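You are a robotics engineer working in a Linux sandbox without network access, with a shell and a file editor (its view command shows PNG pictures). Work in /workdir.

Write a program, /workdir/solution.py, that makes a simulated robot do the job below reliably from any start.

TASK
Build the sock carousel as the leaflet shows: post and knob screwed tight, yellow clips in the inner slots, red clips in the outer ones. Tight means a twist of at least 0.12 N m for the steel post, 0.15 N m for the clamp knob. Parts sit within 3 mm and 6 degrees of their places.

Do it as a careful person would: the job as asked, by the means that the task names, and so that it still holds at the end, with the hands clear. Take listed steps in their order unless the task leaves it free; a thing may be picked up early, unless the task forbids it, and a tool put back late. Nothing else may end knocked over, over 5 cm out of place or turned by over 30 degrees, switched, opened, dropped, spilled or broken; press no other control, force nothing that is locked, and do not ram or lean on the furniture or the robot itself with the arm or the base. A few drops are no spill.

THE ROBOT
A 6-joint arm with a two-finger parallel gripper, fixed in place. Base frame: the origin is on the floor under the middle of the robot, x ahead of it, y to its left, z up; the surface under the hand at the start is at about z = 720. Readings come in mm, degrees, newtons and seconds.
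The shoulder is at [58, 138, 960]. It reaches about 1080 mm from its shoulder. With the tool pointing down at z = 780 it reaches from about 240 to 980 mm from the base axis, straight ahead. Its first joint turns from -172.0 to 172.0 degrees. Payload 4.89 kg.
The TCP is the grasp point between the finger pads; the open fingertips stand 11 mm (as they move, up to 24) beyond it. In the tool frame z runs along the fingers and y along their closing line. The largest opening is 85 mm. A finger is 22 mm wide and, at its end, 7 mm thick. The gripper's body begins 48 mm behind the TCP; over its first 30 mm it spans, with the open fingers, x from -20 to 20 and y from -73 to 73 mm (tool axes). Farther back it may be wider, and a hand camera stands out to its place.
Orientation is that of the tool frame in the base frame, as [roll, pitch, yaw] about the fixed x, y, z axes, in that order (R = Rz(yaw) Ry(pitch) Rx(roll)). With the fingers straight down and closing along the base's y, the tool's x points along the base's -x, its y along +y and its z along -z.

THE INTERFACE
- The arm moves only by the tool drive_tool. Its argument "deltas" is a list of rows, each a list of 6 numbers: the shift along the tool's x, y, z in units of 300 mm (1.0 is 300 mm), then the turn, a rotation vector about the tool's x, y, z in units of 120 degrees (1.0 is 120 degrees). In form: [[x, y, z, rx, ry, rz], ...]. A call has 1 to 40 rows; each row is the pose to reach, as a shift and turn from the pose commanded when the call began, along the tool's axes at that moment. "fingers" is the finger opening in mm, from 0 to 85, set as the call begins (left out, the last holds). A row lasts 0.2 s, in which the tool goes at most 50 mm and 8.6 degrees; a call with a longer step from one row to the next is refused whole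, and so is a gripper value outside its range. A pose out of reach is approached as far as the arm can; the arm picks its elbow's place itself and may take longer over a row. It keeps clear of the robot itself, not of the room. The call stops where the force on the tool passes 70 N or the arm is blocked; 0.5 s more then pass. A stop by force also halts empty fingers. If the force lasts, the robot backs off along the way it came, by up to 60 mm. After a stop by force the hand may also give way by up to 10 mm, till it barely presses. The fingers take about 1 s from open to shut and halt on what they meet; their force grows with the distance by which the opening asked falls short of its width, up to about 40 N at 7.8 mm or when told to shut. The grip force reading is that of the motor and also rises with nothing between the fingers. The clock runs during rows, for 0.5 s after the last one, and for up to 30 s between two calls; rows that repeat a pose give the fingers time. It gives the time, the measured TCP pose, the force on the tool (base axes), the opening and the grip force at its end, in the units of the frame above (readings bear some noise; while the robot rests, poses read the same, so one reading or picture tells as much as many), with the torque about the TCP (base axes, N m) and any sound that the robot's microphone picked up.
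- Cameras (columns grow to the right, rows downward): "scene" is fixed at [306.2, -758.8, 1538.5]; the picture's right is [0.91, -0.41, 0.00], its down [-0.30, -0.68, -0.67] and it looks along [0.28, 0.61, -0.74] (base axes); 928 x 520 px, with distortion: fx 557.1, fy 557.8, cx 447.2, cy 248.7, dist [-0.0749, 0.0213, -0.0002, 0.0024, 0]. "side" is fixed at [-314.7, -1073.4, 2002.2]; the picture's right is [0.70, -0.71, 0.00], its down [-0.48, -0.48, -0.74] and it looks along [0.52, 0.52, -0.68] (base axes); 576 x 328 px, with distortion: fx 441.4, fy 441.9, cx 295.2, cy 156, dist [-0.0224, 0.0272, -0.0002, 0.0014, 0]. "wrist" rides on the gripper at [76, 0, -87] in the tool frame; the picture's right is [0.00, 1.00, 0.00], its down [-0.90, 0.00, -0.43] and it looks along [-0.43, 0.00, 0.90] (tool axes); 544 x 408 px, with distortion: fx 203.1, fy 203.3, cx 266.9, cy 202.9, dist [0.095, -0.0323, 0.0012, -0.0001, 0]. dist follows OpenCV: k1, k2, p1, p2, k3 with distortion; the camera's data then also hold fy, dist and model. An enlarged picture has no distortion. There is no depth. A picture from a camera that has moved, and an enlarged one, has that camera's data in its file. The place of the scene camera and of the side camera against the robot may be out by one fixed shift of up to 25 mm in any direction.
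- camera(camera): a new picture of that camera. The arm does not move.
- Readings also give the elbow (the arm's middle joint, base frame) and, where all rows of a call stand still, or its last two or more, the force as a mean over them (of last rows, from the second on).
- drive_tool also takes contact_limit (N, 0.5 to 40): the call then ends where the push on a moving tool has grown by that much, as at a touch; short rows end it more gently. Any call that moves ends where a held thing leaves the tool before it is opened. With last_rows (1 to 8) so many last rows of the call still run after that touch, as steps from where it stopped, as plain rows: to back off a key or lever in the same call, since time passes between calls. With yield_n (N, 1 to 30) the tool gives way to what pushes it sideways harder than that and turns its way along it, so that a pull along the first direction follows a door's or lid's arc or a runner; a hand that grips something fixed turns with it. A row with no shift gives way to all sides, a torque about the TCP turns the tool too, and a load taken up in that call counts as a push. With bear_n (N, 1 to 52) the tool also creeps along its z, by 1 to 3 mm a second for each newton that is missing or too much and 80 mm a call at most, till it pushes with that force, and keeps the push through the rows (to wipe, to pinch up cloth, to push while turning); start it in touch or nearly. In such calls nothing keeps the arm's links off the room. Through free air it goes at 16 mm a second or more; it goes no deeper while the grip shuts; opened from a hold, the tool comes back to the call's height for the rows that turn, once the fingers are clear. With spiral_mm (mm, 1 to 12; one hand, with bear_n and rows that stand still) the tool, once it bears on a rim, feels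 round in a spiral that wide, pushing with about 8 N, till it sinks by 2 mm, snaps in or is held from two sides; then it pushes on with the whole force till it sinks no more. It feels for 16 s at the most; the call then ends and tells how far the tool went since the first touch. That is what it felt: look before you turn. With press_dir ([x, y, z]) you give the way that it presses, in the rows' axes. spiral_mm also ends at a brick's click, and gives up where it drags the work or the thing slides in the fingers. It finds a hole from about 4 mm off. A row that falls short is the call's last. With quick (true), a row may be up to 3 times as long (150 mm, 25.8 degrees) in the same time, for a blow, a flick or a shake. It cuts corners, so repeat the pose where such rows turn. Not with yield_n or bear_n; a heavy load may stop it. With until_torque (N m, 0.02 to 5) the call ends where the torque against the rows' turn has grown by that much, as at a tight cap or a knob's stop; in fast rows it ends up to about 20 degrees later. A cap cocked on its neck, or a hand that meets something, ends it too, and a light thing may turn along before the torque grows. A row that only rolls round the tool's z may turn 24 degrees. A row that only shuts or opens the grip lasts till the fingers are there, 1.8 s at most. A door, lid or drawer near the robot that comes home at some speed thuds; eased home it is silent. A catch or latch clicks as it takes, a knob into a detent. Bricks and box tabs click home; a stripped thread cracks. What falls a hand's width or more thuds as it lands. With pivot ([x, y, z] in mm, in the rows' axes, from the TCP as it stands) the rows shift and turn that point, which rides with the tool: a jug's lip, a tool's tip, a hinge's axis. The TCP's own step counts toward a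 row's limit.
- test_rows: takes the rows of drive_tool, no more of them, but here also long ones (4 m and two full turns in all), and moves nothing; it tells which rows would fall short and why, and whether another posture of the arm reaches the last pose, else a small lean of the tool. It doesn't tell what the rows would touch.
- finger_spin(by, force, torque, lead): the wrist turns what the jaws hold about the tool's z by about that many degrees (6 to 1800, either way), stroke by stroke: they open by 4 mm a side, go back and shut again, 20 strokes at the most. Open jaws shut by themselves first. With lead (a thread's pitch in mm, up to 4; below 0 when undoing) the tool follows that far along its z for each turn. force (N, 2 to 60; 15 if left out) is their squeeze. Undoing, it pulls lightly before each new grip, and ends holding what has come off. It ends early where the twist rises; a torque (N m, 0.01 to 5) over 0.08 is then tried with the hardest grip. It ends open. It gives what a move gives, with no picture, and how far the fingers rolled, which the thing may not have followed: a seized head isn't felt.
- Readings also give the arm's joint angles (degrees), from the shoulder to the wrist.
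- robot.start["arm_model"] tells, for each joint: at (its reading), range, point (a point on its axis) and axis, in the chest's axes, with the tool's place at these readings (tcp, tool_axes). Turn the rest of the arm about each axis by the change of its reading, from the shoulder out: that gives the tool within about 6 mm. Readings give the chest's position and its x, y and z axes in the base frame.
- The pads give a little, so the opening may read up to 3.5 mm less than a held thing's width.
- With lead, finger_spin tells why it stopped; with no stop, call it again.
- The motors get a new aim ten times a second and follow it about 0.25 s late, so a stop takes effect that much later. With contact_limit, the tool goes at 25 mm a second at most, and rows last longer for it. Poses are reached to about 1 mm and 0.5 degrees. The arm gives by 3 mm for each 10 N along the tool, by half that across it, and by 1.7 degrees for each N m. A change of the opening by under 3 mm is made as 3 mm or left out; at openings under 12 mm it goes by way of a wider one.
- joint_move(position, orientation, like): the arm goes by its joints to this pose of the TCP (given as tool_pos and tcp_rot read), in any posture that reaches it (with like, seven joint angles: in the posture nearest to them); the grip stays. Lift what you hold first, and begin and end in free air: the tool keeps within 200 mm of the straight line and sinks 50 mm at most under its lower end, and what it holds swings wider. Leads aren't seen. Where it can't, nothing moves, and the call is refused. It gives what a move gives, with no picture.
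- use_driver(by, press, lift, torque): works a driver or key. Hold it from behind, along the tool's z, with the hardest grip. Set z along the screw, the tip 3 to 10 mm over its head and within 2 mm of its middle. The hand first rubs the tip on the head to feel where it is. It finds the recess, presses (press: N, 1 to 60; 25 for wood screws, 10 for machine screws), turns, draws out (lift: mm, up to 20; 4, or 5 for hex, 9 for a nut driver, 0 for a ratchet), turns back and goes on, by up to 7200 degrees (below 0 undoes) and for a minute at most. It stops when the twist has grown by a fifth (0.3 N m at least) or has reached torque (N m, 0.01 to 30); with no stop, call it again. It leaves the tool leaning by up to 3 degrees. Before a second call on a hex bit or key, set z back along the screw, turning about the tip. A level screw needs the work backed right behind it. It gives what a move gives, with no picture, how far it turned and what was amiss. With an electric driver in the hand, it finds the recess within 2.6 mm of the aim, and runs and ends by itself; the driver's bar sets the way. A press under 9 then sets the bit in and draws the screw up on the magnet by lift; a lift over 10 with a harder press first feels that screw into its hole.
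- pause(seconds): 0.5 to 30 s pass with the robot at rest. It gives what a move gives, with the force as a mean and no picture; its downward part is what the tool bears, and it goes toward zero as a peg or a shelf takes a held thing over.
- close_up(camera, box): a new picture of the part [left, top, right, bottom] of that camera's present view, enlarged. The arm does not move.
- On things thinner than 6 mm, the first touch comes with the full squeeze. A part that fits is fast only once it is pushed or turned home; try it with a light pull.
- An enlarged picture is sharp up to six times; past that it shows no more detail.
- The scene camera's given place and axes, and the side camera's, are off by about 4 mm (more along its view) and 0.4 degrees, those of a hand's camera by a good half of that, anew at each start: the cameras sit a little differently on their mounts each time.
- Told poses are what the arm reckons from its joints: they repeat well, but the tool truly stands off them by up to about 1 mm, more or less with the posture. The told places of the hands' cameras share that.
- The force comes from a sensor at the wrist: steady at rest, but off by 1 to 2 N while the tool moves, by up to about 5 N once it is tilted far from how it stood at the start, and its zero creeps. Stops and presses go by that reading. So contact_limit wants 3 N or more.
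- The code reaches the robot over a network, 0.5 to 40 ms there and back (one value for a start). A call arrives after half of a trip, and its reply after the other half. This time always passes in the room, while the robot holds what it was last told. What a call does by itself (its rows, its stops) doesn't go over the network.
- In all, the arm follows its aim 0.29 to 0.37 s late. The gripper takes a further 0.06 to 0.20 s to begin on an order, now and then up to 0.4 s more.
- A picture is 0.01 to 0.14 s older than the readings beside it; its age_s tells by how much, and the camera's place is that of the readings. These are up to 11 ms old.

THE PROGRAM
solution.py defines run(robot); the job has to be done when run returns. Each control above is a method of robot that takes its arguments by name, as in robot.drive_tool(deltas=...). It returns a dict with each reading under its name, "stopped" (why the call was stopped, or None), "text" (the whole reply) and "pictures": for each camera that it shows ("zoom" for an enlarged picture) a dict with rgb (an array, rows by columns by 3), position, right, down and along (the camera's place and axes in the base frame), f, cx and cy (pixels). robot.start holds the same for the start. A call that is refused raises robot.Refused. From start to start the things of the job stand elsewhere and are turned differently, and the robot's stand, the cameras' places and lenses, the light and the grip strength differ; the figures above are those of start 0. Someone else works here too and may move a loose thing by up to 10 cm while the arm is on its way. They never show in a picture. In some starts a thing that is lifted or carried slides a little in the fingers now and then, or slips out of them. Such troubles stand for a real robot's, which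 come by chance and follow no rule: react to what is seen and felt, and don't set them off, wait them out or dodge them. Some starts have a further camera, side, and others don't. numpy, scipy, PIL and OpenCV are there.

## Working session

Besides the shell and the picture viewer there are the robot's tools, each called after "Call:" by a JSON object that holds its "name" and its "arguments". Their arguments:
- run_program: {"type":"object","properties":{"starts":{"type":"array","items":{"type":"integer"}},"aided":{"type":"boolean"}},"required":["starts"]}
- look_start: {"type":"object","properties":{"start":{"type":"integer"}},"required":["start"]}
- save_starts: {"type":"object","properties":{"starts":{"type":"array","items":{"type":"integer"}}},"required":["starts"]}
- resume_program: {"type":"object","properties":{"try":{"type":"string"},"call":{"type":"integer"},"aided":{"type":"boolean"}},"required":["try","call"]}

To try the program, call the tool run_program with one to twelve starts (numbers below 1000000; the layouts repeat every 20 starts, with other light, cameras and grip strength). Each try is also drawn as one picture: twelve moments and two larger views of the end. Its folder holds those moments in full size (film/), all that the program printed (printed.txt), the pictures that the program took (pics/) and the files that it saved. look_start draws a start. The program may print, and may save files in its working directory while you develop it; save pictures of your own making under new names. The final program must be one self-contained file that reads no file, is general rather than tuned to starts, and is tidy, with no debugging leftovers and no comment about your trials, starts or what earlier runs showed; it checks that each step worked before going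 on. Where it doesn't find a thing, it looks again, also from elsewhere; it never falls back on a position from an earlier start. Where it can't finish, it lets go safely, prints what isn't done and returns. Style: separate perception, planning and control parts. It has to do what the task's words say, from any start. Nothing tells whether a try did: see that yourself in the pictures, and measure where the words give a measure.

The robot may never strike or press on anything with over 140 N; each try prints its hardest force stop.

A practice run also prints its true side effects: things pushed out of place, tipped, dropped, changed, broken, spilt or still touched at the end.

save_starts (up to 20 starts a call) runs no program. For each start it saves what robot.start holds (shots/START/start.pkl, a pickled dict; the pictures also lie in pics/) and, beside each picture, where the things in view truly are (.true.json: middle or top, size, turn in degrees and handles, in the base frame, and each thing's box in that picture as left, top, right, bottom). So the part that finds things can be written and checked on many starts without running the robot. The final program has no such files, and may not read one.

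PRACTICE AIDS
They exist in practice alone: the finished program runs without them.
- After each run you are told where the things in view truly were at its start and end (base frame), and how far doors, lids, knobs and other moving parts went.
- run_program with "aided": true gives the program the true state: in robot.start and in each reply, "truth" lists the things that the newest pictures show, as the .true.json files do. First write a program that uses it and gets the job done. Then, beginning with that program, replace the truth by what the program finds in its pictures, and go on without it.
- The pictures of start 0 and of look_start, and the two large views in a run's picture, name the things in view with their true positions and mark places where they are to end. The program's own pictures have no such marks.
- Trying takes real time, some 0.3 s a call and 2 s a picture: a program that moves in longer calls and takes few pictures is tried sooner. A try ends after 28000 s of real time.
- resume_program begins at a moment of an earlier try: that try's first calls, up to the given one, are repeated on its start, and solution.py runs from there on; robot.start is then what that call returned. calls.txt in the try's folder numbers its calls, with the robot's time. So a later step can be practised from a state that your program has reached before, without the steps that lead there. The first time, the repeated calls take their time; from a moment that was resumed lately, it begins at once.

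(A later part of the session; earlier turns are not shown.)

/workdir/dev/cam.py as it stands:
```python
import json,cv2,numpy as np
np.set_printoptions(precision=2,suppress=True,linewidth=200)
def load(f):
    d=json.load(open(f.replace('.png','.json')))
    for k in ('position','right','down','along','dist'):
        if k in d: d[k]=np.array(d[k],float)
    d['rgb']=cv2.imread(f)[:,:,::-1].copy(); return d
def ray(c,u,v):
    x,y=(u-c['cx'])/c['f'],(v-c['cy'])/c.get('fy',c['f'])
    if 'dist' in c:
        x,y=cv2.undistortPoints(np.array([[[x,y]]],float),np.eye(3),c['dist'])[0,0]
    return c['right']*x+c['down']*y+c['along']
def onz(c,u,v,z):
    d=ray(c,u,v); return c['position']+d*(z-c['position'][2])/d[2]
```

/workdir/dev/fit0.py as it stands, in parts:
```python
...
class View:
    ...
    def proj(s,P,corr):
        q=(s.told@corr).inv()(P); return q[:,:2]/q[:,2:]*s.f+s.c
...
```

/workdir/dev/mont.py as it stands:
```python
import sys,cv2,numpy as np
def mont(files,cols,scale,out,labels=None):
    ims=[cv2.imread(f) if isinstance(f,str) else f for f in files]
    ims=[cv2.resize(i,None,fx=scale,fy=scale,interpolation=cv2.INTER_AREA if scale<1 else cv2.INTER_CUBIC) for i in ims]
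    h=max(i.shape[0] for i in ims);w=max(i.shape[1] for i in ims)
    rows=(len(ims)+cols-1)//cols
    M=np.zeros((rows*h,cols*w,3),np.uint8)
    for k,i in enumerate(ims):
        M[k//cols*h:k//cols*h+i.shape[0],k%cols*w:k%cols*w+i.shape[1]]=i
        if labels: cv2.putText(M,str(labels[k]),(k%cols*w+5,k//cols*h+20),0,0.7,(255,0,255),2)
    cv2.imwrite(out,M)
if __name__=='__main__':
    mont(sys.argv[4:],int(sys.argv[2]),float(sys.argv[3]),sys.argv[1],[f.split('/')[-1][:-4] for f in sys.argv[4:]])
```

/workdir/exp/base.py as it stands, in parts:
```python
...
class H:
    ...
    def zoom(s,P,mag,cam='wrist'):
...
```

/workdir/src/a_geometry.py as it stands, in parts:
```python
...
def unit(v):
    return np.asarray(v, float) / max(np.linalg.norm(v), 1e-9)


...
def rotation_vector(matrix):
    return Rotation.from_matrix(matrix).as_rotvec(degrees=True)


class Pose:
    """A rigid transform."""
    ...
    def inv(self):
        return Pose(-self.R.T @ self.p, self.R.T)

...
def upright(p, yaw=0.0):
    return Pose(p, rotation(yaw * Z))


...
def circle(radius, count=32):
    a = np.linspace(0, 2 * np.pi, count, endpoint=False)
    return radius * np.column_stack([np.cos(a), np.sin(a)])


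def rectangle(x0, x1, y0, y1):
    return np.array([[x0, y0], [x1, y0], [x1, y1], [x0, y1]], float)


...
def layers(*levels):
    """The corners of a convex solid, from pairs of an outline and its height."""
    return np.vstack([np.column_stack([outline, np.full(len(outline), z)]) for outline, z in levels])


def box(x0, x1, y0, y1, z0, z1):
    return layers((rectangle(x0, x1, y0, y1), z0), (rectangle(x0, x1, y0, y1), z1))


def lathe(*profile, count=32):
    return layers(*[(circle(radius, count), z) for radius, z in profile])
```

Call:
{"name": "run_program", "arguments": {"starts": [0,1,2,5,9,13,15,18], "aided": true}}

```text
start 0: the program ran to its end; ended at 16 s after 14 calls; force stops 0; side effects: none; picture: runs/008_start0/film.png
truly, at the start (base frame, mm): carousel foot middle [673.0, -218.0, 738.0], turned -30.0 degrees; pocketed hub middle [440.0, -103.0, 736.0], turned -111.0 degrees; white carousel arm middle [385.0, 173.0, 726.0], turned 72.0 degrees; white carousel arm middle [481.0, 233.0, 739.0], turned -69.0 degrees; white carousel arm middle [740.0, 27.0, 726.0], turned 95.0 degrees; white carousel arm middle [615.0, 39.0, 726.0], turned 17.0 degrees; white carousel arm middle [586.0, 303.0, 730.0], turned 108.0 degrees; round hub cover middle [421.0, 17.0, 725.0], turned 33.0 degrees; yellow sock clip middle [464.0, -382.0, 764.0], turned -90.0 degrees; yellow sock clip middle [514.0, -382.0, 764.0], turned -90.0 degrees; yellow sock clip middle [564.0, -382.0, 764.0], turned -90.0 degrees; yellow sock clip middle [614.0, -382.0, 764.0], turned -90.0 degrees; yellow sock clip middle [664.0, -382.0, 764.0], turned -90.0 degrees; red sock clip middle [409.0, -458.0, 764.0], turned -91.0 degrees; red sock clip middle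 [459.0, -459.0, 764.0], turned -91.0 degrees; red sock clip middle [509.0, -460.0, 764.0], turned -91.0 degrees
truly, at the end (base frame, mm): carousel foot middle [673.0, -218.0, 738.0], turned -30.0 degrees; pocketed hub middle [440.0, -103.0, 736.0], turned -111.0 degrees; white carousel arm middle [385.0, 173.0, 726.0], turned 72.0 degrees; white carousel arm middle [481.0, 233.0, 739.0], turned -69.0 degrees; white carousel arm middle [740.0, 27.0, 726.0], turned 95.0 degrees; white carousel arm middle [615.0, 39.0, 726.0], turned 17.0 degrees; white carousel arm middle [586.0, 303.0, 730.0], turned 108.0 degrees; round hub cover middle [421.0, 17.0, 725.0], turned 33.0 degrees; yellow sock clip middle [464.0, -382.0, 764.0], turned -90.0 degrees; yellow sock clip middle [514.0, -382.0, 764.0], turned -90.0 degrees; yellow sock clip middle [564.0, -382.0, 764.0], turned -90.0 degrees; yellow sock clip middle [614.0, -382.0, 764.0], turned -90.0 degrees; yellow sock clip middle [664.0, -382.0, 764.0], turned -90.0 degrees; red sock clip middle [409.0, -458.0, 764.0], turned -91.0 degrees; red sock clip middle [459.0, -459.0, 764.0], turned -91.0 degrees; red sock clip middle [509.0, -460.0, 764.0], turned -91.0 degrees

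start 1: the program ran to its end; ended at 17 s after 14 calls; force stops 0; side effects: none; picture: runs/008_start1/film.png
truly, at the start (base frame, mm): carousel foot middle [861.0, -129.0, 738.0], turned -79.0 degrees; pocketed hub middle [701.0, -94.0, 736.0], turned 54.0 degrees; white carousel arm middle [628.0, 335.0, 730.0], turned 80.0 degrees; white carousel arm middle [674.0, 175.0, 743.0], turned -118.0 degrees; white carousel arm middle [797.0, 21.0, 726.0], turned -177.0 degrees; white carousel arm middle [770.0, 186.0, 742.0], turned -108.0 degrees; white carousel arm middle [1021.0, 114.0, 726.0], turned -156.0 degrees; round hub cover middle [607.0, -309.0, 725.0], turned 54.0 degrees; yellow sock clip middle [691.0, -274.0, 764.0], turned -98.0 degrees; yellow sock clip middle [741.0, -281.0, 764.0], turned -98.0 degrees; yellow sock clip middle [790.0, -288.0, 764.0], turned -98.0 degrees; yellow sock clip middle [840.0, -295.0, 764.0], turned -98.0 degrees; yellow sock clip middle [889.0, -302.0, 764.0], turned -98.0 degrees; red sock clip middle [598.0, -429.0, 764.0], turned -81.0 degrees; red sock clip middle [647.0, -422.0, 764.0], turned -81.0 degrees; red sock clip middle [697.0, -414.0, 764.0], turned -81.0 degrees
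truly, at the end (base frame, mm): carousel foot middle [861.0, -129.0, 738.0], turned -79.0 degrees; pocketed hub middle [701.0, -94.0, 736.0], turned 54.0 degrees; white carousel arm middle [628.0, 335.0, 730.0], turned 80.0 degrees; white carousel arm middle [674.0, 175.0, 743.0], turned -118.0 degrees; white carousel arm middle [797.0, 21.0, 726.0], turned -177.0 degrees; white carousel arm middle [770.0, 186.0, 742.0], turned -108.0 degrees; white carousel arm middle [1021.0, 114.0, 726.0], turned -156.0 degrees; round hub cover middle [607.0, -309.0, 725.0], turned 54.0 degrees; yellow sock clip middle [691.0, -274.0, 764.0], turned -98.0 degrees; yellow sock clip middle [741.0, -281.0, 764.0], turned -98.0 degrees; yellow sock clip middle [790.0, -288.0, 764.0], turned -98.0 degrees; yellow sock clip middle [840.0, -295.0, 764.0], turned -98.0 degrees; yellow sock clip middle [889.0, -302.0, 764.0], turned -98.0 degrees; red sock clip middle [598.0, -429.0, 764.0], turned -81.0 degrees; red sock clip middle [647.0, -422.0, 764.0], turned -81.0 degrees; red sock clip middle [697.0, -414.0, 764.0], turned -81.0 degrees

start 2: the program ran to its end; ended at 16 s after 14 calls; force stops 0; side effects: none; picture: runs/008_start2/film.png
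truly, at the start (base frame, mm): carousel foot middle [623.0, -214.0, 738.0], turned 88.0 degrees; pocketed hub middle [472.0, -125.0, 736.0], turned -127.0 degrees; white carousel arm middle [431.0, 194.0, 753.0], turned -47.0 degrees; white carousel arm middle [829.0, 114.0, 726.0], turned 117.0 degrees; white carousel arm middle [723.0, -45.0, 726.0], turned -104.0 degrees; white carousel arm middle [594.0, 240.0, 736.0], turned 120.0 degrees; white carousel arm middle [598.0, -33.0, 726.0], turned -42.0 degrees; round hub cover middle [791.0, -243.0, 725.0], turned -123.0 degrees; yellow sock clip middle [433.0, -336.0, 764.0], turned -102.0 degrees; yellow sock clip middle [482.0, -347.0, 764.0], turned -102.0 degrees; yellow sock clip middle [531.0, -357.0, 764.0], turned -102.0 degrees; yellow sock clip middle [580.0, -367.0, 764.0], turned -102.0 degrees; yellow sock clip middle [629.0, -377.0, 764.0], turned -102.0 degrees; red sock clip middle [504.0, -450.0, 764.0], turned -92.0 degrees; red sock clip middle [554.0, -452.0, 764.0], turned -92.0 degrees; red sock clip middle [604.0, -454.0, 764.0], turned -92.0 degrees
truly, at the end (base frame, mm): carousel foot middle [623.0, -214.0, 738.0], turned 88.0 degrees; pocketed hub middle [472.0, -125.0, 736.0], turned -127.0 degrees; white carousel arm middle [431.0, 194.0, 753.0], turned -47.0 degrees; white carousel arm middle [829.0, 114.0, 726.0], turned 117.0 degrees; white carousel arm middle [723.0, -45.0, 726.0], turned -104.0 degrees; white carousel arm middle [594.0, 240.0, 736.0], turned 120.0 degrees; white carousel arm middle [598.0, -33.0, 726.0], turned -42.0 degrees; round hub cover middle [791.0, -243.0, 725.0], turned -123.0 degrees; yellow sock clip middle [433.0, -336.0, 764.0], turned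 -102.0 degrees; yellow sock clip middle [482.0, -347.0, 764.0], turned -102.0 degrees; yellow sock clip middle [531.0, -357.0, 764.0], turned -102.0 degrees; yellow sock clip middle [580.0, -367.0, 764.0], turned -102.0 degrees; yellow sock clip middle [629.0, -377.0, 764.0], turned -102.0 degrees; red sock clip middle [504.0, -450.0, 764.0], turned -92.0 degrees; red sock clip middle [554.0, -452.0, 764.0], turned -92.0 degrees; red sock clip middle [604.0, -454.0, 764.0], turned -92.0 degrees

start 5: the program ran to its end; ended at 16 s after 14 calls; force stops 0; side effects: none; picture: runs/008_start5/film.png
truly, at the start (base frame, mm): carousel foot middle [907.0, -211.0, 738.0], turned 127.0 degrees; pocketed hub middle [725.0, -2.0, 736.0], turned -96.0 degrees; white carousel arm middle [677.0, 151.0, 742.0], turned -80.0 degrees; white carousel arm middle [730.0, 160.0, 742.0], turned -80.0 degrees; white carousel arm middle [934.0, -21.0, 726.0], turned -162.0 degrees; white carousel arm middle [823.0, 209.0, 741.0], turned -96.0 degrees; white carousel arm middle [989.0, 218.0, 726.0], turned 47.0 degrees; round hub cover middle [986.0, -359.0, 725.0], turned -174.0 degrees; yellow sock clip middle [592.0, -356.0, 764.0], turned -94.0 degrees; yellow sock clip middle [642.0, -360.0, 764.0], turned -94.0 degrees; yellow sock clip middle [692.0, -364.0, 764.0], turned -94.0 degrees; yellow sock clip middle [742.0, -368.0, 764.0], turned -94.0 degrees; yellow sock clip middle [792.0, -372.0, 764.0], turned -94.0 degrees; red sock clip middle [594.0, -459.0, 764.0], turned -86.0 degrees; red sock clip middle [644.0, -456.0, 764.0], turned -86.0 degrees; red sock clip middle [694.0, -453.0, 764.0], turned -86.0 degrees
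truly, at the end (base frame, mm): carousel foot middle [907.0, -211.0, 738.0], turned 127.0 degrees; pocketed hub middle [725.0, -2.0, 736.0], turned -96.0 degrees; white carousel arm middle [677.0, 151.0, 742.0], turned -80.0 degrees; white carousel arm middle [730.0, 160.0, 742.0], turned -80.0 degrees; white carousel arm middle [934.0, -21.0, 726.0], turned -162.0 degrees; white carousel arm middle [823.0, 209.0, 741.0], turned -96.0 degrees; white carousel arm middle [989.0, 218.0, 726.0], turned 47.0 degrees; round hub cover middle [986.0, -359.0, 725.0], turned -174.0 degrees; yellow sock clip middle [592.0, -356.0, 764.0], turned -94.0 degrees; yellow sock clip middle [642.0, -360.0, 764.0], turned -94.0 degrees; yellow sock clip middle [692.0, -364.0, 764.0], turned -94.0 degrees; yellow sock clip middle [742.0, -368.0, 764.0], turned -94.0 degrees; yellow sock clip middle [792.0, -372.0, 764.0], turned -94.0 degrees; red sock clip middle [594.0, -459.0, 764.0], turned -86.0 degrees; red sock clip middle [644.0, -456.0, 764.0], turned -86.0 degrees; red sock clip middle [694.0, -453.0, 764.0], turned -86.0 degrees

start 9: the program ran to its end; ended at 16 s after 14 calls; force stops 0; side effects: none; picture: runs/008_start9/film.png
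truly, at the start (base frame, mm): carousel foot middle [764.0, -248.0, 738.0], turned 43.0 degrees; pocketed hub middle [577.0, -113.0, 736.0], turned 65.0 degrees; white carousel arm middle [771.0, -32.0, 726.0], turned 15.0 degrees; white carousel arm middle [580.0, -8.0, 726.0], turned 159.0 degrees; white carousel arm middle [894.0, 2.0, 726.0], turned -91.0 degrees; white carousel arm middle [592.0, 284.0, 726.0], turned -72.0 degrees; white carousel arm middle [832.0, 204.0, 738.0], turned 179.0 degrees; round hub cover middle [546.0, -403.0, 725.0], turned 92.0 degrees; yellow sock clip middle [624.0, -410.0, 764.0], turned -97.0 degrees; yellow sock clip middle [674.0, -416.0, 764.0], turned -97.0 degrees; yellow sock clip middle [723.0, -422.0, 764.0], turned -97.0 degrees; yellow sock clip middle [773.0, -428.0, 764.0], turned -97.0 degrees; yellow sock clip middle [822.0, -435.0, 764.0], turned -97.0 degrees; red sock clip middle [576.0, -513.0, 764.0], turned -91.0 degrees; red sock clip middle [626.0, -513.0, 764.0], turned -91.0 degrees; red sock clip middle [676.0, -513.0, 764.0], turned -91.0 degrees
truly, at the end (base frame, mm): carousel foot middle [764.0, -248.0, 738.0], turned 43.0 degrees; pocketed hub middle [577.0, -113.0, 736.0], turned 65.0 degrees; white carousel arm middle [771.0, -32.0, 726.0], turned 15.0 degrees; white carousel arm middle [580.0, -8.0, 726.0], turned 159.0 degrees; white carousel arm middle [894.0, 2.0, 726.0], turned -91.0 degrees; white carousel arm middle [592.0, 284.0, 726.0], turned -72.0 degrees; white carousel arm middle [832.0, 204.0, 738.0], turned 179.0 degrees; round hub cover middle [546.0, -403.0, 725.0], turned 92.0 degrees; yellow sock clip middle [624.0, -410.0, 764.0], turned -97.0 degrees; yellow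 sock clip middle [674.0, -416.0, 764.0], turned -97.0 degrees; yellow sock clip middle [723.0, -422.0, 764.0], turned -97.0 degrees; yellow sock clip middle [773.0, -428.0, 764.0], turned -97.0 degrees; yellow sock clip middle [822.0, -435.0, 764.0], turned -97.0 degrees; red sock clip middle [576.0, -513.0, 764.0], turned -91.0 degrees; red sock clip middle [626.0, -513.0, 764.0], turned -91.0 degrees; red sock clip middle [676.0, -513.0, 764.0], turned -91.0 degrees

start 13: the program ran to its end; ended at 17 s after 14 calls; force stops 0; side effects: none; picture: runs/008_start13/film.png
truly, at the start (base frame, mm): carousel foot middle [683.0, -144.0, 738.0], turned 93.0 degrees; pocketed hub middle [821.0, -239.0, 736.0], turned 22.0 degrees; white carousel arm middle [562.0, 86.0, 726.0], turned -75.0 degrees; white carousel arm middle [634.0, 63.0, 726.0], turned 98.0 degrees; white carousel arm middle [789.0, 172.0, 742.0], turned -96.0 degrees; white carousel arm middle [971.0, 114.0, 729.0], turned -5.0 degrees; white carousel arm middle [937.0, 248.0, 730.0], turned 59.0 degrees; round hub cover middle [819.0, 20.0, 725.0], turned -164.0 degrees; yellow sock clip middle [683.0, -343.0, 764.0], turned -95.0 degrees; yellow sock clip middle [733.0, -347.0, 764.0], turned -95.0 degrees; yellow sock clip middle [783.0, -352.0, 764.0], turned -95.0 degrees; yellow sock clip middle [833.0, -356.0, 764.0], turned -95.0 degrees; yellow sock clip middle [883.0, -361.0, 764.0], turned -95.0 degrees; red sock clip middle [571.0, -443.0, 764.0], turned -89.0 degrees; red sock clip middle [621.0, -442.0, 764.0], turned -89.0 degrees; red sock clip middle [671.0, -442.0, 764.0], turned -89.0 degrees
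truly, at the end (base frame, mm): carousel foot middle [683.0, -144.0, 738.0], turned 93.0 degrees; pocketed hub middle [821.0, -239.0, 736.0], turned 22.0 degrees; white carousel arm middle [562.0, 86.0, 726.0], turned -75.0 degrees; white carousel arm middle [634.0, 63.0, 726.0], turned 98.0 degrees; white carousel arm middle [789.0, 172.0, 742.0], turned -96.0 degrees; white carousel arm middle [971.0, 114.0, 729.0], turned -5.0 degrees; white carousel arm middle [937.0, 248.0, 730.0], turned 59.0 degrees; round hub cover middle [819.0, 20.0, 725.0], turned -164.0 degrees; yellow sock clip middle [683.0, -343.0, 764.0], turned -95.0 degrees; yellow sock clip middle [733.0, -347.0, 764.0], turned -95.0 degrees; yellow sock clip middle [783.0, -352.0, 764.0], turned -95.0 degrees; yellow sock clip middle [833.0, -356.0, 764.0], turned -95.0 degrees; yellow sock clip middle [883.0, -361.0, 764.0], turned -95.0 degrees; red sock clip middle [571.0, -443.0, 764.0], turned -89.0 degrees; red sock clip middle [621.0, -442.0, 764.0], turned -89.0 degrees; red sock clip middle [671.0, -442.0, 764.0], turned -89.0 degrees

start 15: the program ran to its end; ended at 20 s after 14 calls; force stops 0; side effects: none; picture: runs/008_start15/film.png
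truly, at the start (base frame, mm): carousel foot middle [849.0, -219.0, 738.0], turned 90.0 degrees; pocketed hub middle [784.0, 21.0, 736.0], turned 56.0 degrees; white carousel arm middle [477.0, 100.0, 726.0], turned -75.0 degrees; white carousel arm middle [806.0, 207.0, 743.0], turned -169.0 degrees; white carousel arm middle [615.0, -4.0, 726.0], turned 82.0 degrees; white carousel arm middle [789.0, -90.0, 726.0], turned -161.0 degrees; white carousel arm middle [535.0, 275.0, 730.0], turned 105.0 degrees; round hub cover middle [694.0, -248.0, 725.0], turned -162.0 degrees; yellow sock clip middle [545.0, -347.0, 764.0], turned -86.0 degrees; yellow sock clip middle [595.0, -343.0, 764.0], turned -86.0 degrees; yellow sock clip middle [644.0, -340.0, 764.0], turned -86.0 degrees; yellow sock clip middle [694.0, -336.0, 764.0], turned -86.0 degrees; yellow sock clip middle [744.0, -332.0, 764.0], turned -86.0 degrees; red sock clip middle [486.0, -439.0, 764.0], turned -87.0 degrees; red sock clip middle [536.0, -436.0, 764.0], turned -87.0 degrees; red sock clip middle [585.0, -433.0, 764.0], turned -87.0 degrees
truly, at the end (base frame, mm): carousel foot middle [849.0, -219.0, 738.0], turned 90.0 degrees; pocketed hub middle [784.0, 21.0, 736.0], turned 56.0 degrees; white carousel arm middle [477.0, 100.0, 726.0], turned -75.0 degrees; white carousel arm middle [806.0, 207.0, 743.0], turned -169.0 degrees; white carousel arm middle [615.0, -4.0, 726.0], turned 82.0 degrees; white carousel arm middle [789.0, -90.0, 726.0], turned -161.0 degrees; white carousel arm middle [535.0, 275.0, 730.0], turned 105.0 degrees; round hub cover middle [694.0, -248.0, 725.0], turned -162.0 degrees; yellow sock clip middle [545.0, -347.0, 764.0], turned -86.0 degrees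; yellow sock clip middle [595.0, -343.0, 764.0], turned -86.0 degrees; yellow sock clip middle [644.0, -340.0, 764.0], turned -86.0 degrees; yellow sock clip middle [694.0, -336.0, 764.0], turned -86.0 degrees; yellow sock clip middle [744.0, -332.0, 764.0], turned -86.0 degrees; red sock clip middle [486.0, -439.0, 764.0], turned -87.0 degrees; red sock clip middle [536.0, -436.0, 764.0], turned -87.0 degrees; red sock clip middle [585.0, -433.0, 764.0], turned -87.0 degrees

start 18: the program ran to its end; ended at 17 s after 14 calls; force stops 0; side effects: none; picture: runs/008_start18/film.png
truly, at the start (base frame, mm): carousel foot middle [854.0, -86.0, 738.0], turned -102.0 degrees; pocketed hub middle [673.0, -75.0, 736.0], turned -149.0 degrees; white carousel arm middle [547.0, 131.0, 726.0], turned -88.0 degrees; white carousel arm middle [640.0, 194.0, 743.0], turned 135.0 degrees; white carousel arm middle [992.0, 226.0, 726.0], turned 138.0 degrees; white carousel arm middle [770.0, 235.0, 737.0], turned 64.0 degrees; white carousel arm middle [979.0, 60.0, 726.0], turned 178.0 degrees; round hub cover middle [709.0, -219.0, 725.0], turned 31.0 degrees; yellow sock clip middle [690.0, -385.0, 764.0], turned -83.0 degrees; yellow sock clip middle [740.0, -379.0, 764.0], turned -83.0 degrees; yellow sock clip middle [790.0, -373.0, 764.0], turned -83.0 degrees; yellow sock clip middle [839.0, -367.0, 764.0], turned -83.0 degrees; yellow sock clip middle [889.0, -361.0, 764.0], turned -83.0 degrees; red sock clip middle [630.0, -450.0, 764.0], turned -90.0 degrees; red sock clip middle [680.0, -450.0, 764.0], turned -90.0 degrees; red sock clip middle [730.0, -450.0, 764.0], turned -90.0 degrees
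truly, at the end (base frame, mm): carousel foot middle [854.0, -86.0, 738.0], turned -102.0 degrees; pocketed hub middle [673.0, -75.0, 736.0], turned -149.0 degrees; white carousel arm middle [547.0, 131.0, 726.0], turned -88.0 degrees; white carousel arm middle [640.0, 194.0, 743.0], turned 135.0 degrees; white carousel arm middle [992.0, 226.0, 726.0], turned 138.0 degrees; white carousel arm middle [770.0, 235.0, 737.0], turned 64.0 degrees; white carousel arm middle [979.0, 60.0, 726.0], turned 178.0 degrees; round hub cover middle [709.0, -219.0, 725.0], turned 31.0 degrees; yellow sock clip middle [690.0, -385.0, 764.0], turned -83.0 degrees; yellow sock clip middle [740.0, -379.0, 764.0], turned -83.0 degrees; yellow sock clip middle [790.0, -373.0, 764.0], turned -83.0 degrees; yellow sock clip middle [839.0, -367.0, 764.0], turned -83.0 degrees; yellow sock clip middle [889.0, -361.0, 764.0], turned -83.0 degrees; red sock clip middle [630.0, -450.0, 764.0], turned -90.0 degrees; red sock clip middle [680.0, -450.0, 764.0], turned -90.0 degrees; red sock clip middle [730.0, -450.0, 764.0], turned -90.0 degrees
```

```bash
cd /workdir; ls -lt --time-style=full-iso runs | head -10; ls runs/*_start18 runs/*_start18/pics
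```

```text
total 56
drwxr-xr-x 4 agent agent 4096 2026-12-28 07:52:59.363505267 +0000 008_start13
drwxr-xr-x 4 agent agent 4096 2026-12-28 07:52:59.251505261 +0000 008_start0
drwxr-xr-x 4 agent agent 4096 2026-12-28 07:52:58.219505212 +0000 008_start5
drwxr-xr-x 4 agent agent 4096 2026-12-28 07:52:57.367505171 +0000 008_start1
drwxr-xr-x 4 agent agent 4096 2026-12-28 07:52:46.675504660 +0000 008_start15
drwxr-xr-x 4 agent agent 4096 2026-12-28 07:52:43.259504497 +0000 008_start2
drwxr-xr-x 4 agent agent 4096 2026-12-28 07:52:42.935504481 +0000 008_start18
drwxr-xr-x 4 agent agent 4096 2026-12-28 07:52:41.699504422 +0000 008_start9
drwxr-xr-x 4 agent agent 4096 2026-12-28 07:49:44.223495938 +0000 007_start17
runs/008_start18:
calls.txt
film
film.png
pics
printed.txt
solution.py
truth.json

runs/008_start18/pics:
000_scene.json
000_scene.png
000_side.json
000_side.png
000_wrist.json
000_wrist.png
003_zoom.json
003_zoom.png
006_zoom.json
006_zoom.png
008_zoom.json
008_zoom.png
010_zoom.json
010_zoom.png
013_zoom.json
013_zoom.png
015_zoom.json
015_zoom.png
016_scene.json
016_scene.png
```

```bash
cd /workdir
cat > dev/ortho0.py <<'E'
exec(open('/workdir/dev/fit0.py').read())
def ortho(vs,z,res=2):
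    xs=np.arange(250,1250,res);ys=np.arange(-850,650,res)
    P=np.stack(np.broadcast_arrays(xs[::-1,None],ys[None,::-1],z),-1).reshape(-1,3).astype(float)
    out=np.zeros((len(xs),len(ys),3),np.uint8);best=np.zeros(out.shape[:2])
    for v in vs:
        uv=v.proj(P,Pose()).reshape(len(xs),len(ys),2).astype(np.float32)
        d=v.told.p-P;c=(d[:,2]/np.linalg.norm(d,axis=1)).reshape(best.shape)
        H,W=v.rgb.shape[:2]
        ok=(uv[...,0]>0)&(uv[...,0]<W-1)&(uv[...,1]>0)&(uv[...,1]<H-1)&(c>best)
        im=cv2.remap(v.rgb,uv[...,0],uv[...,1],cv2.INTER_LINEAR)
        out[ok]=im[ok];best[ok]=c[ok]
    return out
if __name__=='__main__':
    ims=[];L=[0,1,2,5,9,13,15,18]
    for s in L:
        vs=[View(load(f)) for f in sorted(glob.glob(f'/workdir/runs/008_start{s}/pics/*zoom.png'))]
        o=ortho(vs,730.)[:,:,::-1].copy()
        cv2.circle(o,(325,625),360,(255,0,255),1)
        ims.append(o)
    mont(ims,3,.85,'/workdir/dev/m1.png',L)
E
python3 dev/ortho0.py
```

```text
(no output)
```

View /workdir/dev/m1.png

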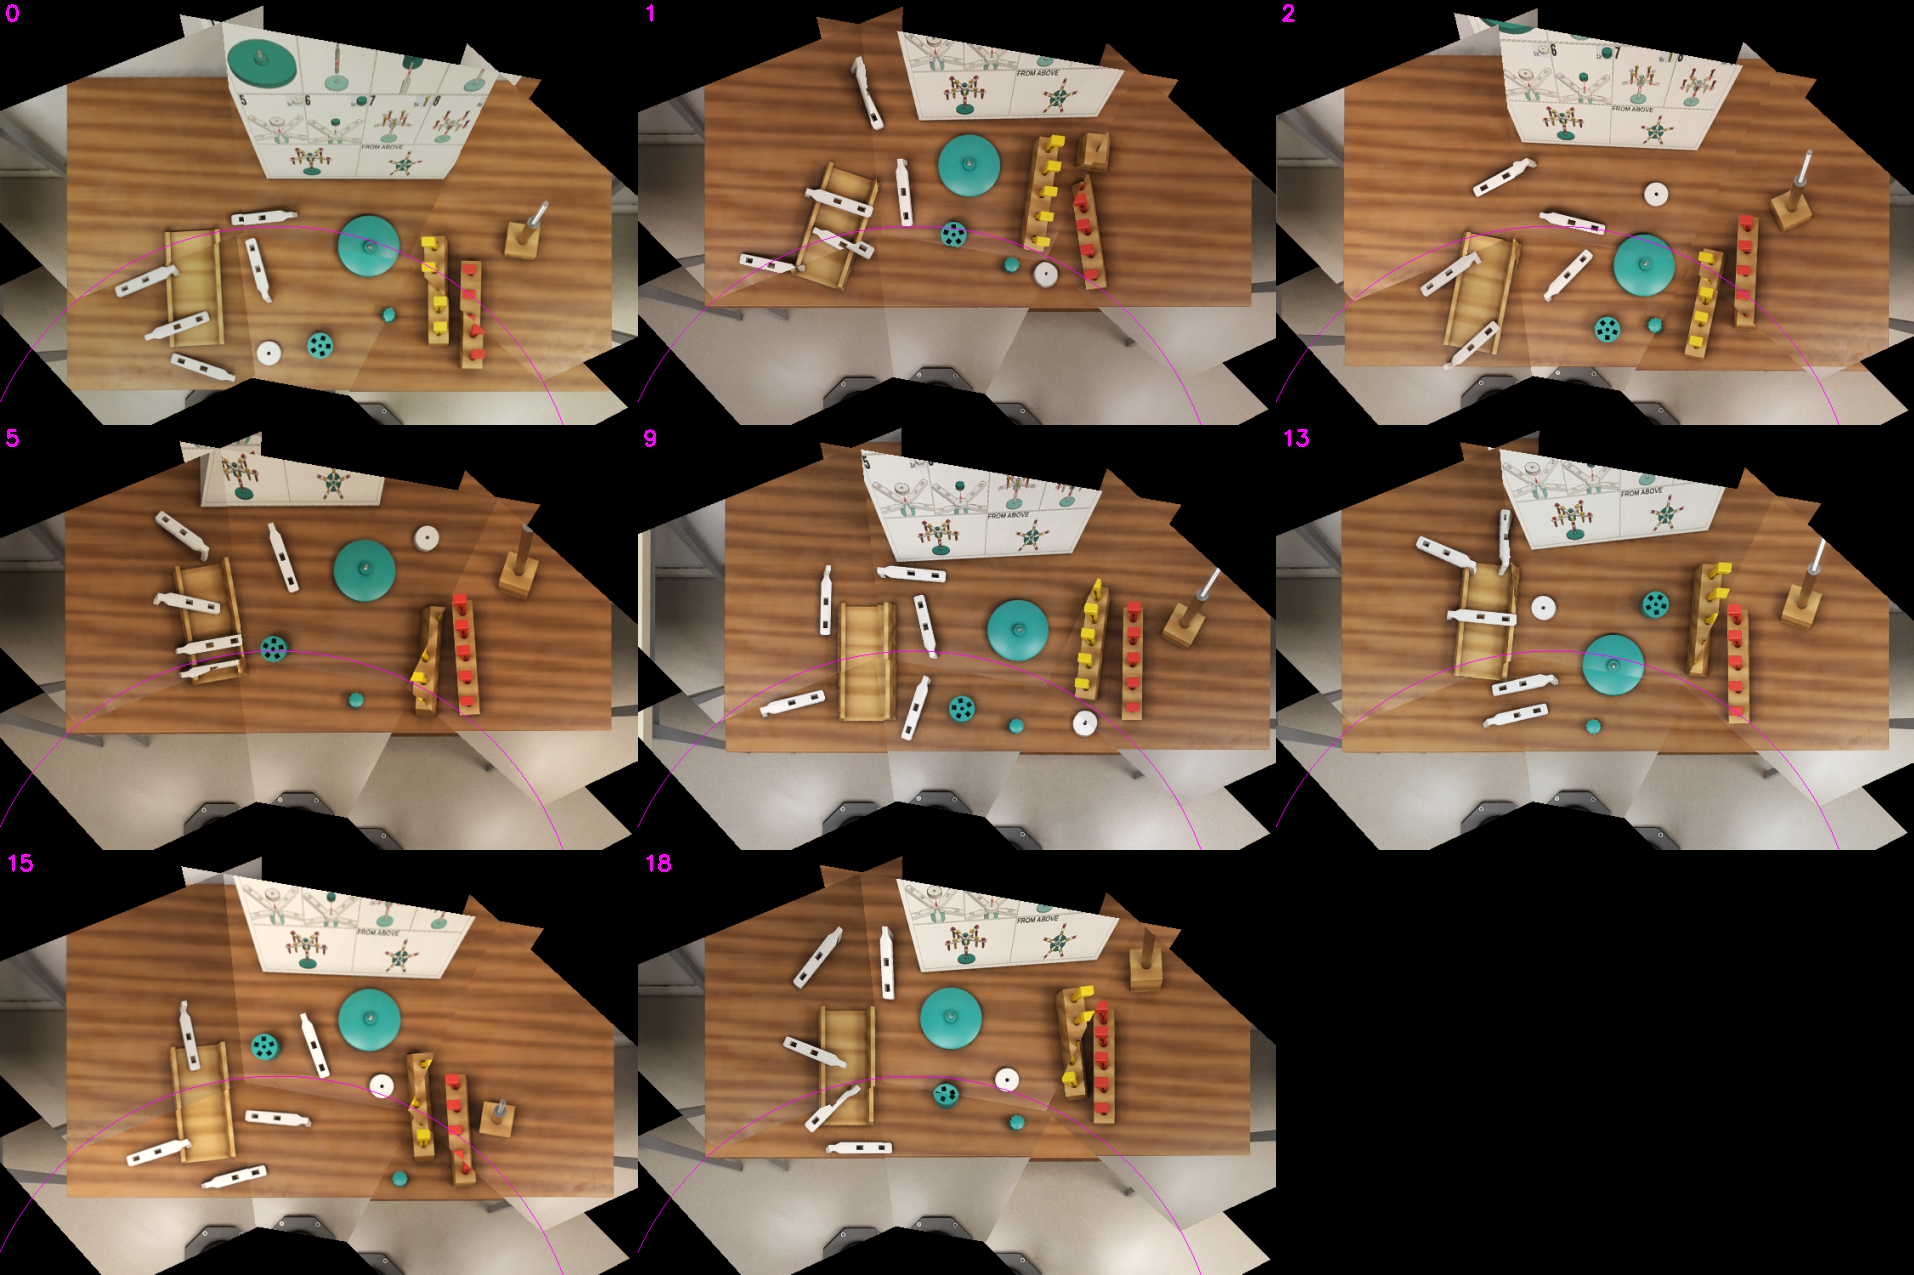

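```bash
cd /workdir
cat > dev/g_fix.py <<'E'
exec(open('/workdir/dev/fit0.py').read())
exec(open('/workdir/dev/g_rest.py').read().split('STEEL=')[0].split('\n',1)[1])
PALE=np.array([-.2,1.,-.5])
def tray(x,k):
    L,W,t,a,b,h=x[4:]
    return C,upright(x[:3],x[3]),[(box(-L,L,-W,W,0,t),PALE)],[(layers((rectangle(-L,L,s*a-b,s*a+b),h)),Z,LUM,1) for s in (1,-1)]
from cam import onz
c=load('/workdir/runs/002_start17/pics/008_zoom.png')
for nm,u,v,z in [('rail far end',1690-928,603-518,750),('rail far end',1680-928,596-518,750),('rail near end',1837-928,713-518,750),('',1848-928,722-518,750),('near0',1250-928,990-518,750),('base',1260-928,1036-518,720),('base',1108-928,880-518,724),('railfoot',1697-928,652-518,724)]: print(nm,onz(c,u,v,z))
c=load('/workdir/runs/002_start17/pics/009_zoom.png')
for z in (750,755,760): print('rack',z,[onz(c,u,v-1036,z)[:2] for u,v in [(120,1375),(190,1443),(582,1161)]])
print('rack foot',[onz(c,u,v-1036,720)[:2] for u,v in [(118,1425),(187,1492)]])
c=load('/workdir/runs/002_start17/pics/007_zoom.png')
for z in (745,750,755): print('stand',z,[onz(c,u,v-518,z)[:2] for u,v in [(305,915),(498,974),(503,836),(319,783)]])
# leaflet
c=load('/workdir/runs/002_start17/pics/003_zoom.png');A=onz(c,70,932-518,720)
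c=load('/workdir/runs/002_start17/pics/004_zoom.png');F=onz(c,1686-928,972-518,720)
s=load('/workdir/shots/17/pics/000_scene.png');B=onz(s,460+512/3,793/3,720);print('leaflet',A,B,F,np.linalg.norm(A-B))
from cam import ray
d=unit(B-A)
for nm,(cc,u,v),O in [('tl',(load('/workdir/runs/002_start17/pics/001_zoom.png'),222,3),A),('tr',(load('/workdir/runs/002_start17/pics/002_zoom.png'),1660-928,254),B)]:
    r=ray(cc,u,v);P=cc['position']+r*((O-cc['position'])@d)/(r@d);print(nm,P,P-O,np.linalg.norm(P-O))
import pickle
M=[]
for i in range(20):
    s=pickle.load(open(f'/workdir/shots/{i}/start.pkl','rb'));T=Pose(s['tool_pos'],Rotation.from_euler('xyz',s['tcp_rot'],degrees=True).as_matrix());m=T.inv()@View(s['pictures']['wrist']).told;M.append(np.r_[m.p,rotation_vector(m.R@np.array([[0,-.9021,-.4315],[1,0,0],[0,-.4315,.9021]]).T)])
print(np.mean(M,0),np.std(M,0))
E
python3 dev/g_fix.py; python3 -c "
import cv2,sys; sys.path.insert(0,'dev')
from mont import mont
mont([cv2.imread('shots/12/pics/000_scene.png')[130:330,200:400],cv2.imread('shots/13/pics/000_scene.png')[20:220,200:400],cv2.imread('shots/18/pics/000_scene.png')[70:270,110:310]],3,2.5,'dev/m1.png')
exec(open('dev/fit0.py').read())
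import pickle
ims=[]
for i,(a,b) in [(12,(130,200)),(13,(20,200)),(18,(70,110))]:
    s=pickle.load(open(f'/workdir/shots/{i}/start.pkl','rb'));T=Pose(s['tool_pos'],Rotation.from_euler('xyz',s['tcp_rot'],degrees=True).as_matrix())
    p=s['pictures']['scene'];v=View(p)
    im=cv2.undistort(p['rgb'][:,:,::-1].copy(),np.array([[p['f'],0,p['cx']],[0,p['fy'],p['cy']],[0,0,1]]),p['dist']);im=cv2.resize(cv2.convertScaleAbs(im,alpha=1.6),None,fx=3,fy=3,interpolation=cv2.INTER_CUBIC)
    for B in [box(-11,11,-50,50,-26,11),box(30,108,-24,24,-125,-72),lathe((42,-78),(42,-200))]:
        h=cv2.convexHull((v.proj(T(B),Pose())*3+1).astype(np.int32));cv2.polylines(im,[h],True,(0,0,255),1)
    ims.append(im[a*3:a*3+600,b*3:b*3+600])
mont(ims,3,1,'dev/m1.png')"
```

```text
rail far end [758.75 326.03 750.  ]
rail far end [758.67 333.41 750.  ]
rail near end [756.65 218.37 750.  ]
 [756.17 210.27 750.  ]
near0 [479.09 213.68 750.  ]
base [482.97 222.3  720.  ]
base [482.89 342.13 724.  ]
railfoot [760.52 326.11 724.  ]
rack 750 [array([ 492.08, -289.31]), array([ 491.77, -333.89]), array([ 747.48, -340.76])]
rack 755 [array([ 489.54, -291.82]), array([ 489.23, -336.1 ]), array([ 743.22, -342.92])]
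rack 760 [array([ 487.  , -294.34]), array([ 486.69, -338.32]), array([ 738.96, -345.09])]
rack foot [array([ 488.75, -293.37]), array([ 488.97, -337.58])]
stand 745 [array([ 753.76, -492.6 ]), array([ 786.89, -555.73]), array([ 850.42, -522.52]), array([ 817.  , -459.07])]
stand 750 [array([ 749.49, -493.74]), array([ 782.4 , -556.44]), array([ 845.5 , -523.45]), array([ 812.3 , -460.43])]
stand 755 [array([ 745.21, -494.88]), array([ 777.9 , -557.16]), array([ 840.58, -524.39]), array([ 807.61, -461.79])]
leaflet [942.43 222.77 720.  ] [ 899.13 -207.05  720.  ] [1091.05 -228.02  720.  ] 431.9890278412372
tl [1085.09  208.4   990.52] [142.66 -14.37 270.52] 306.16967925772394
tr [1051.2  -222.36  988.74] [152.06 -15.32 268.74] 309.1594617220961
[ 75.76  -0.18 -86.14  -0.02   0.07   0.01] [0.64 0.73 0.19 0.05 0.04 0.06]
```

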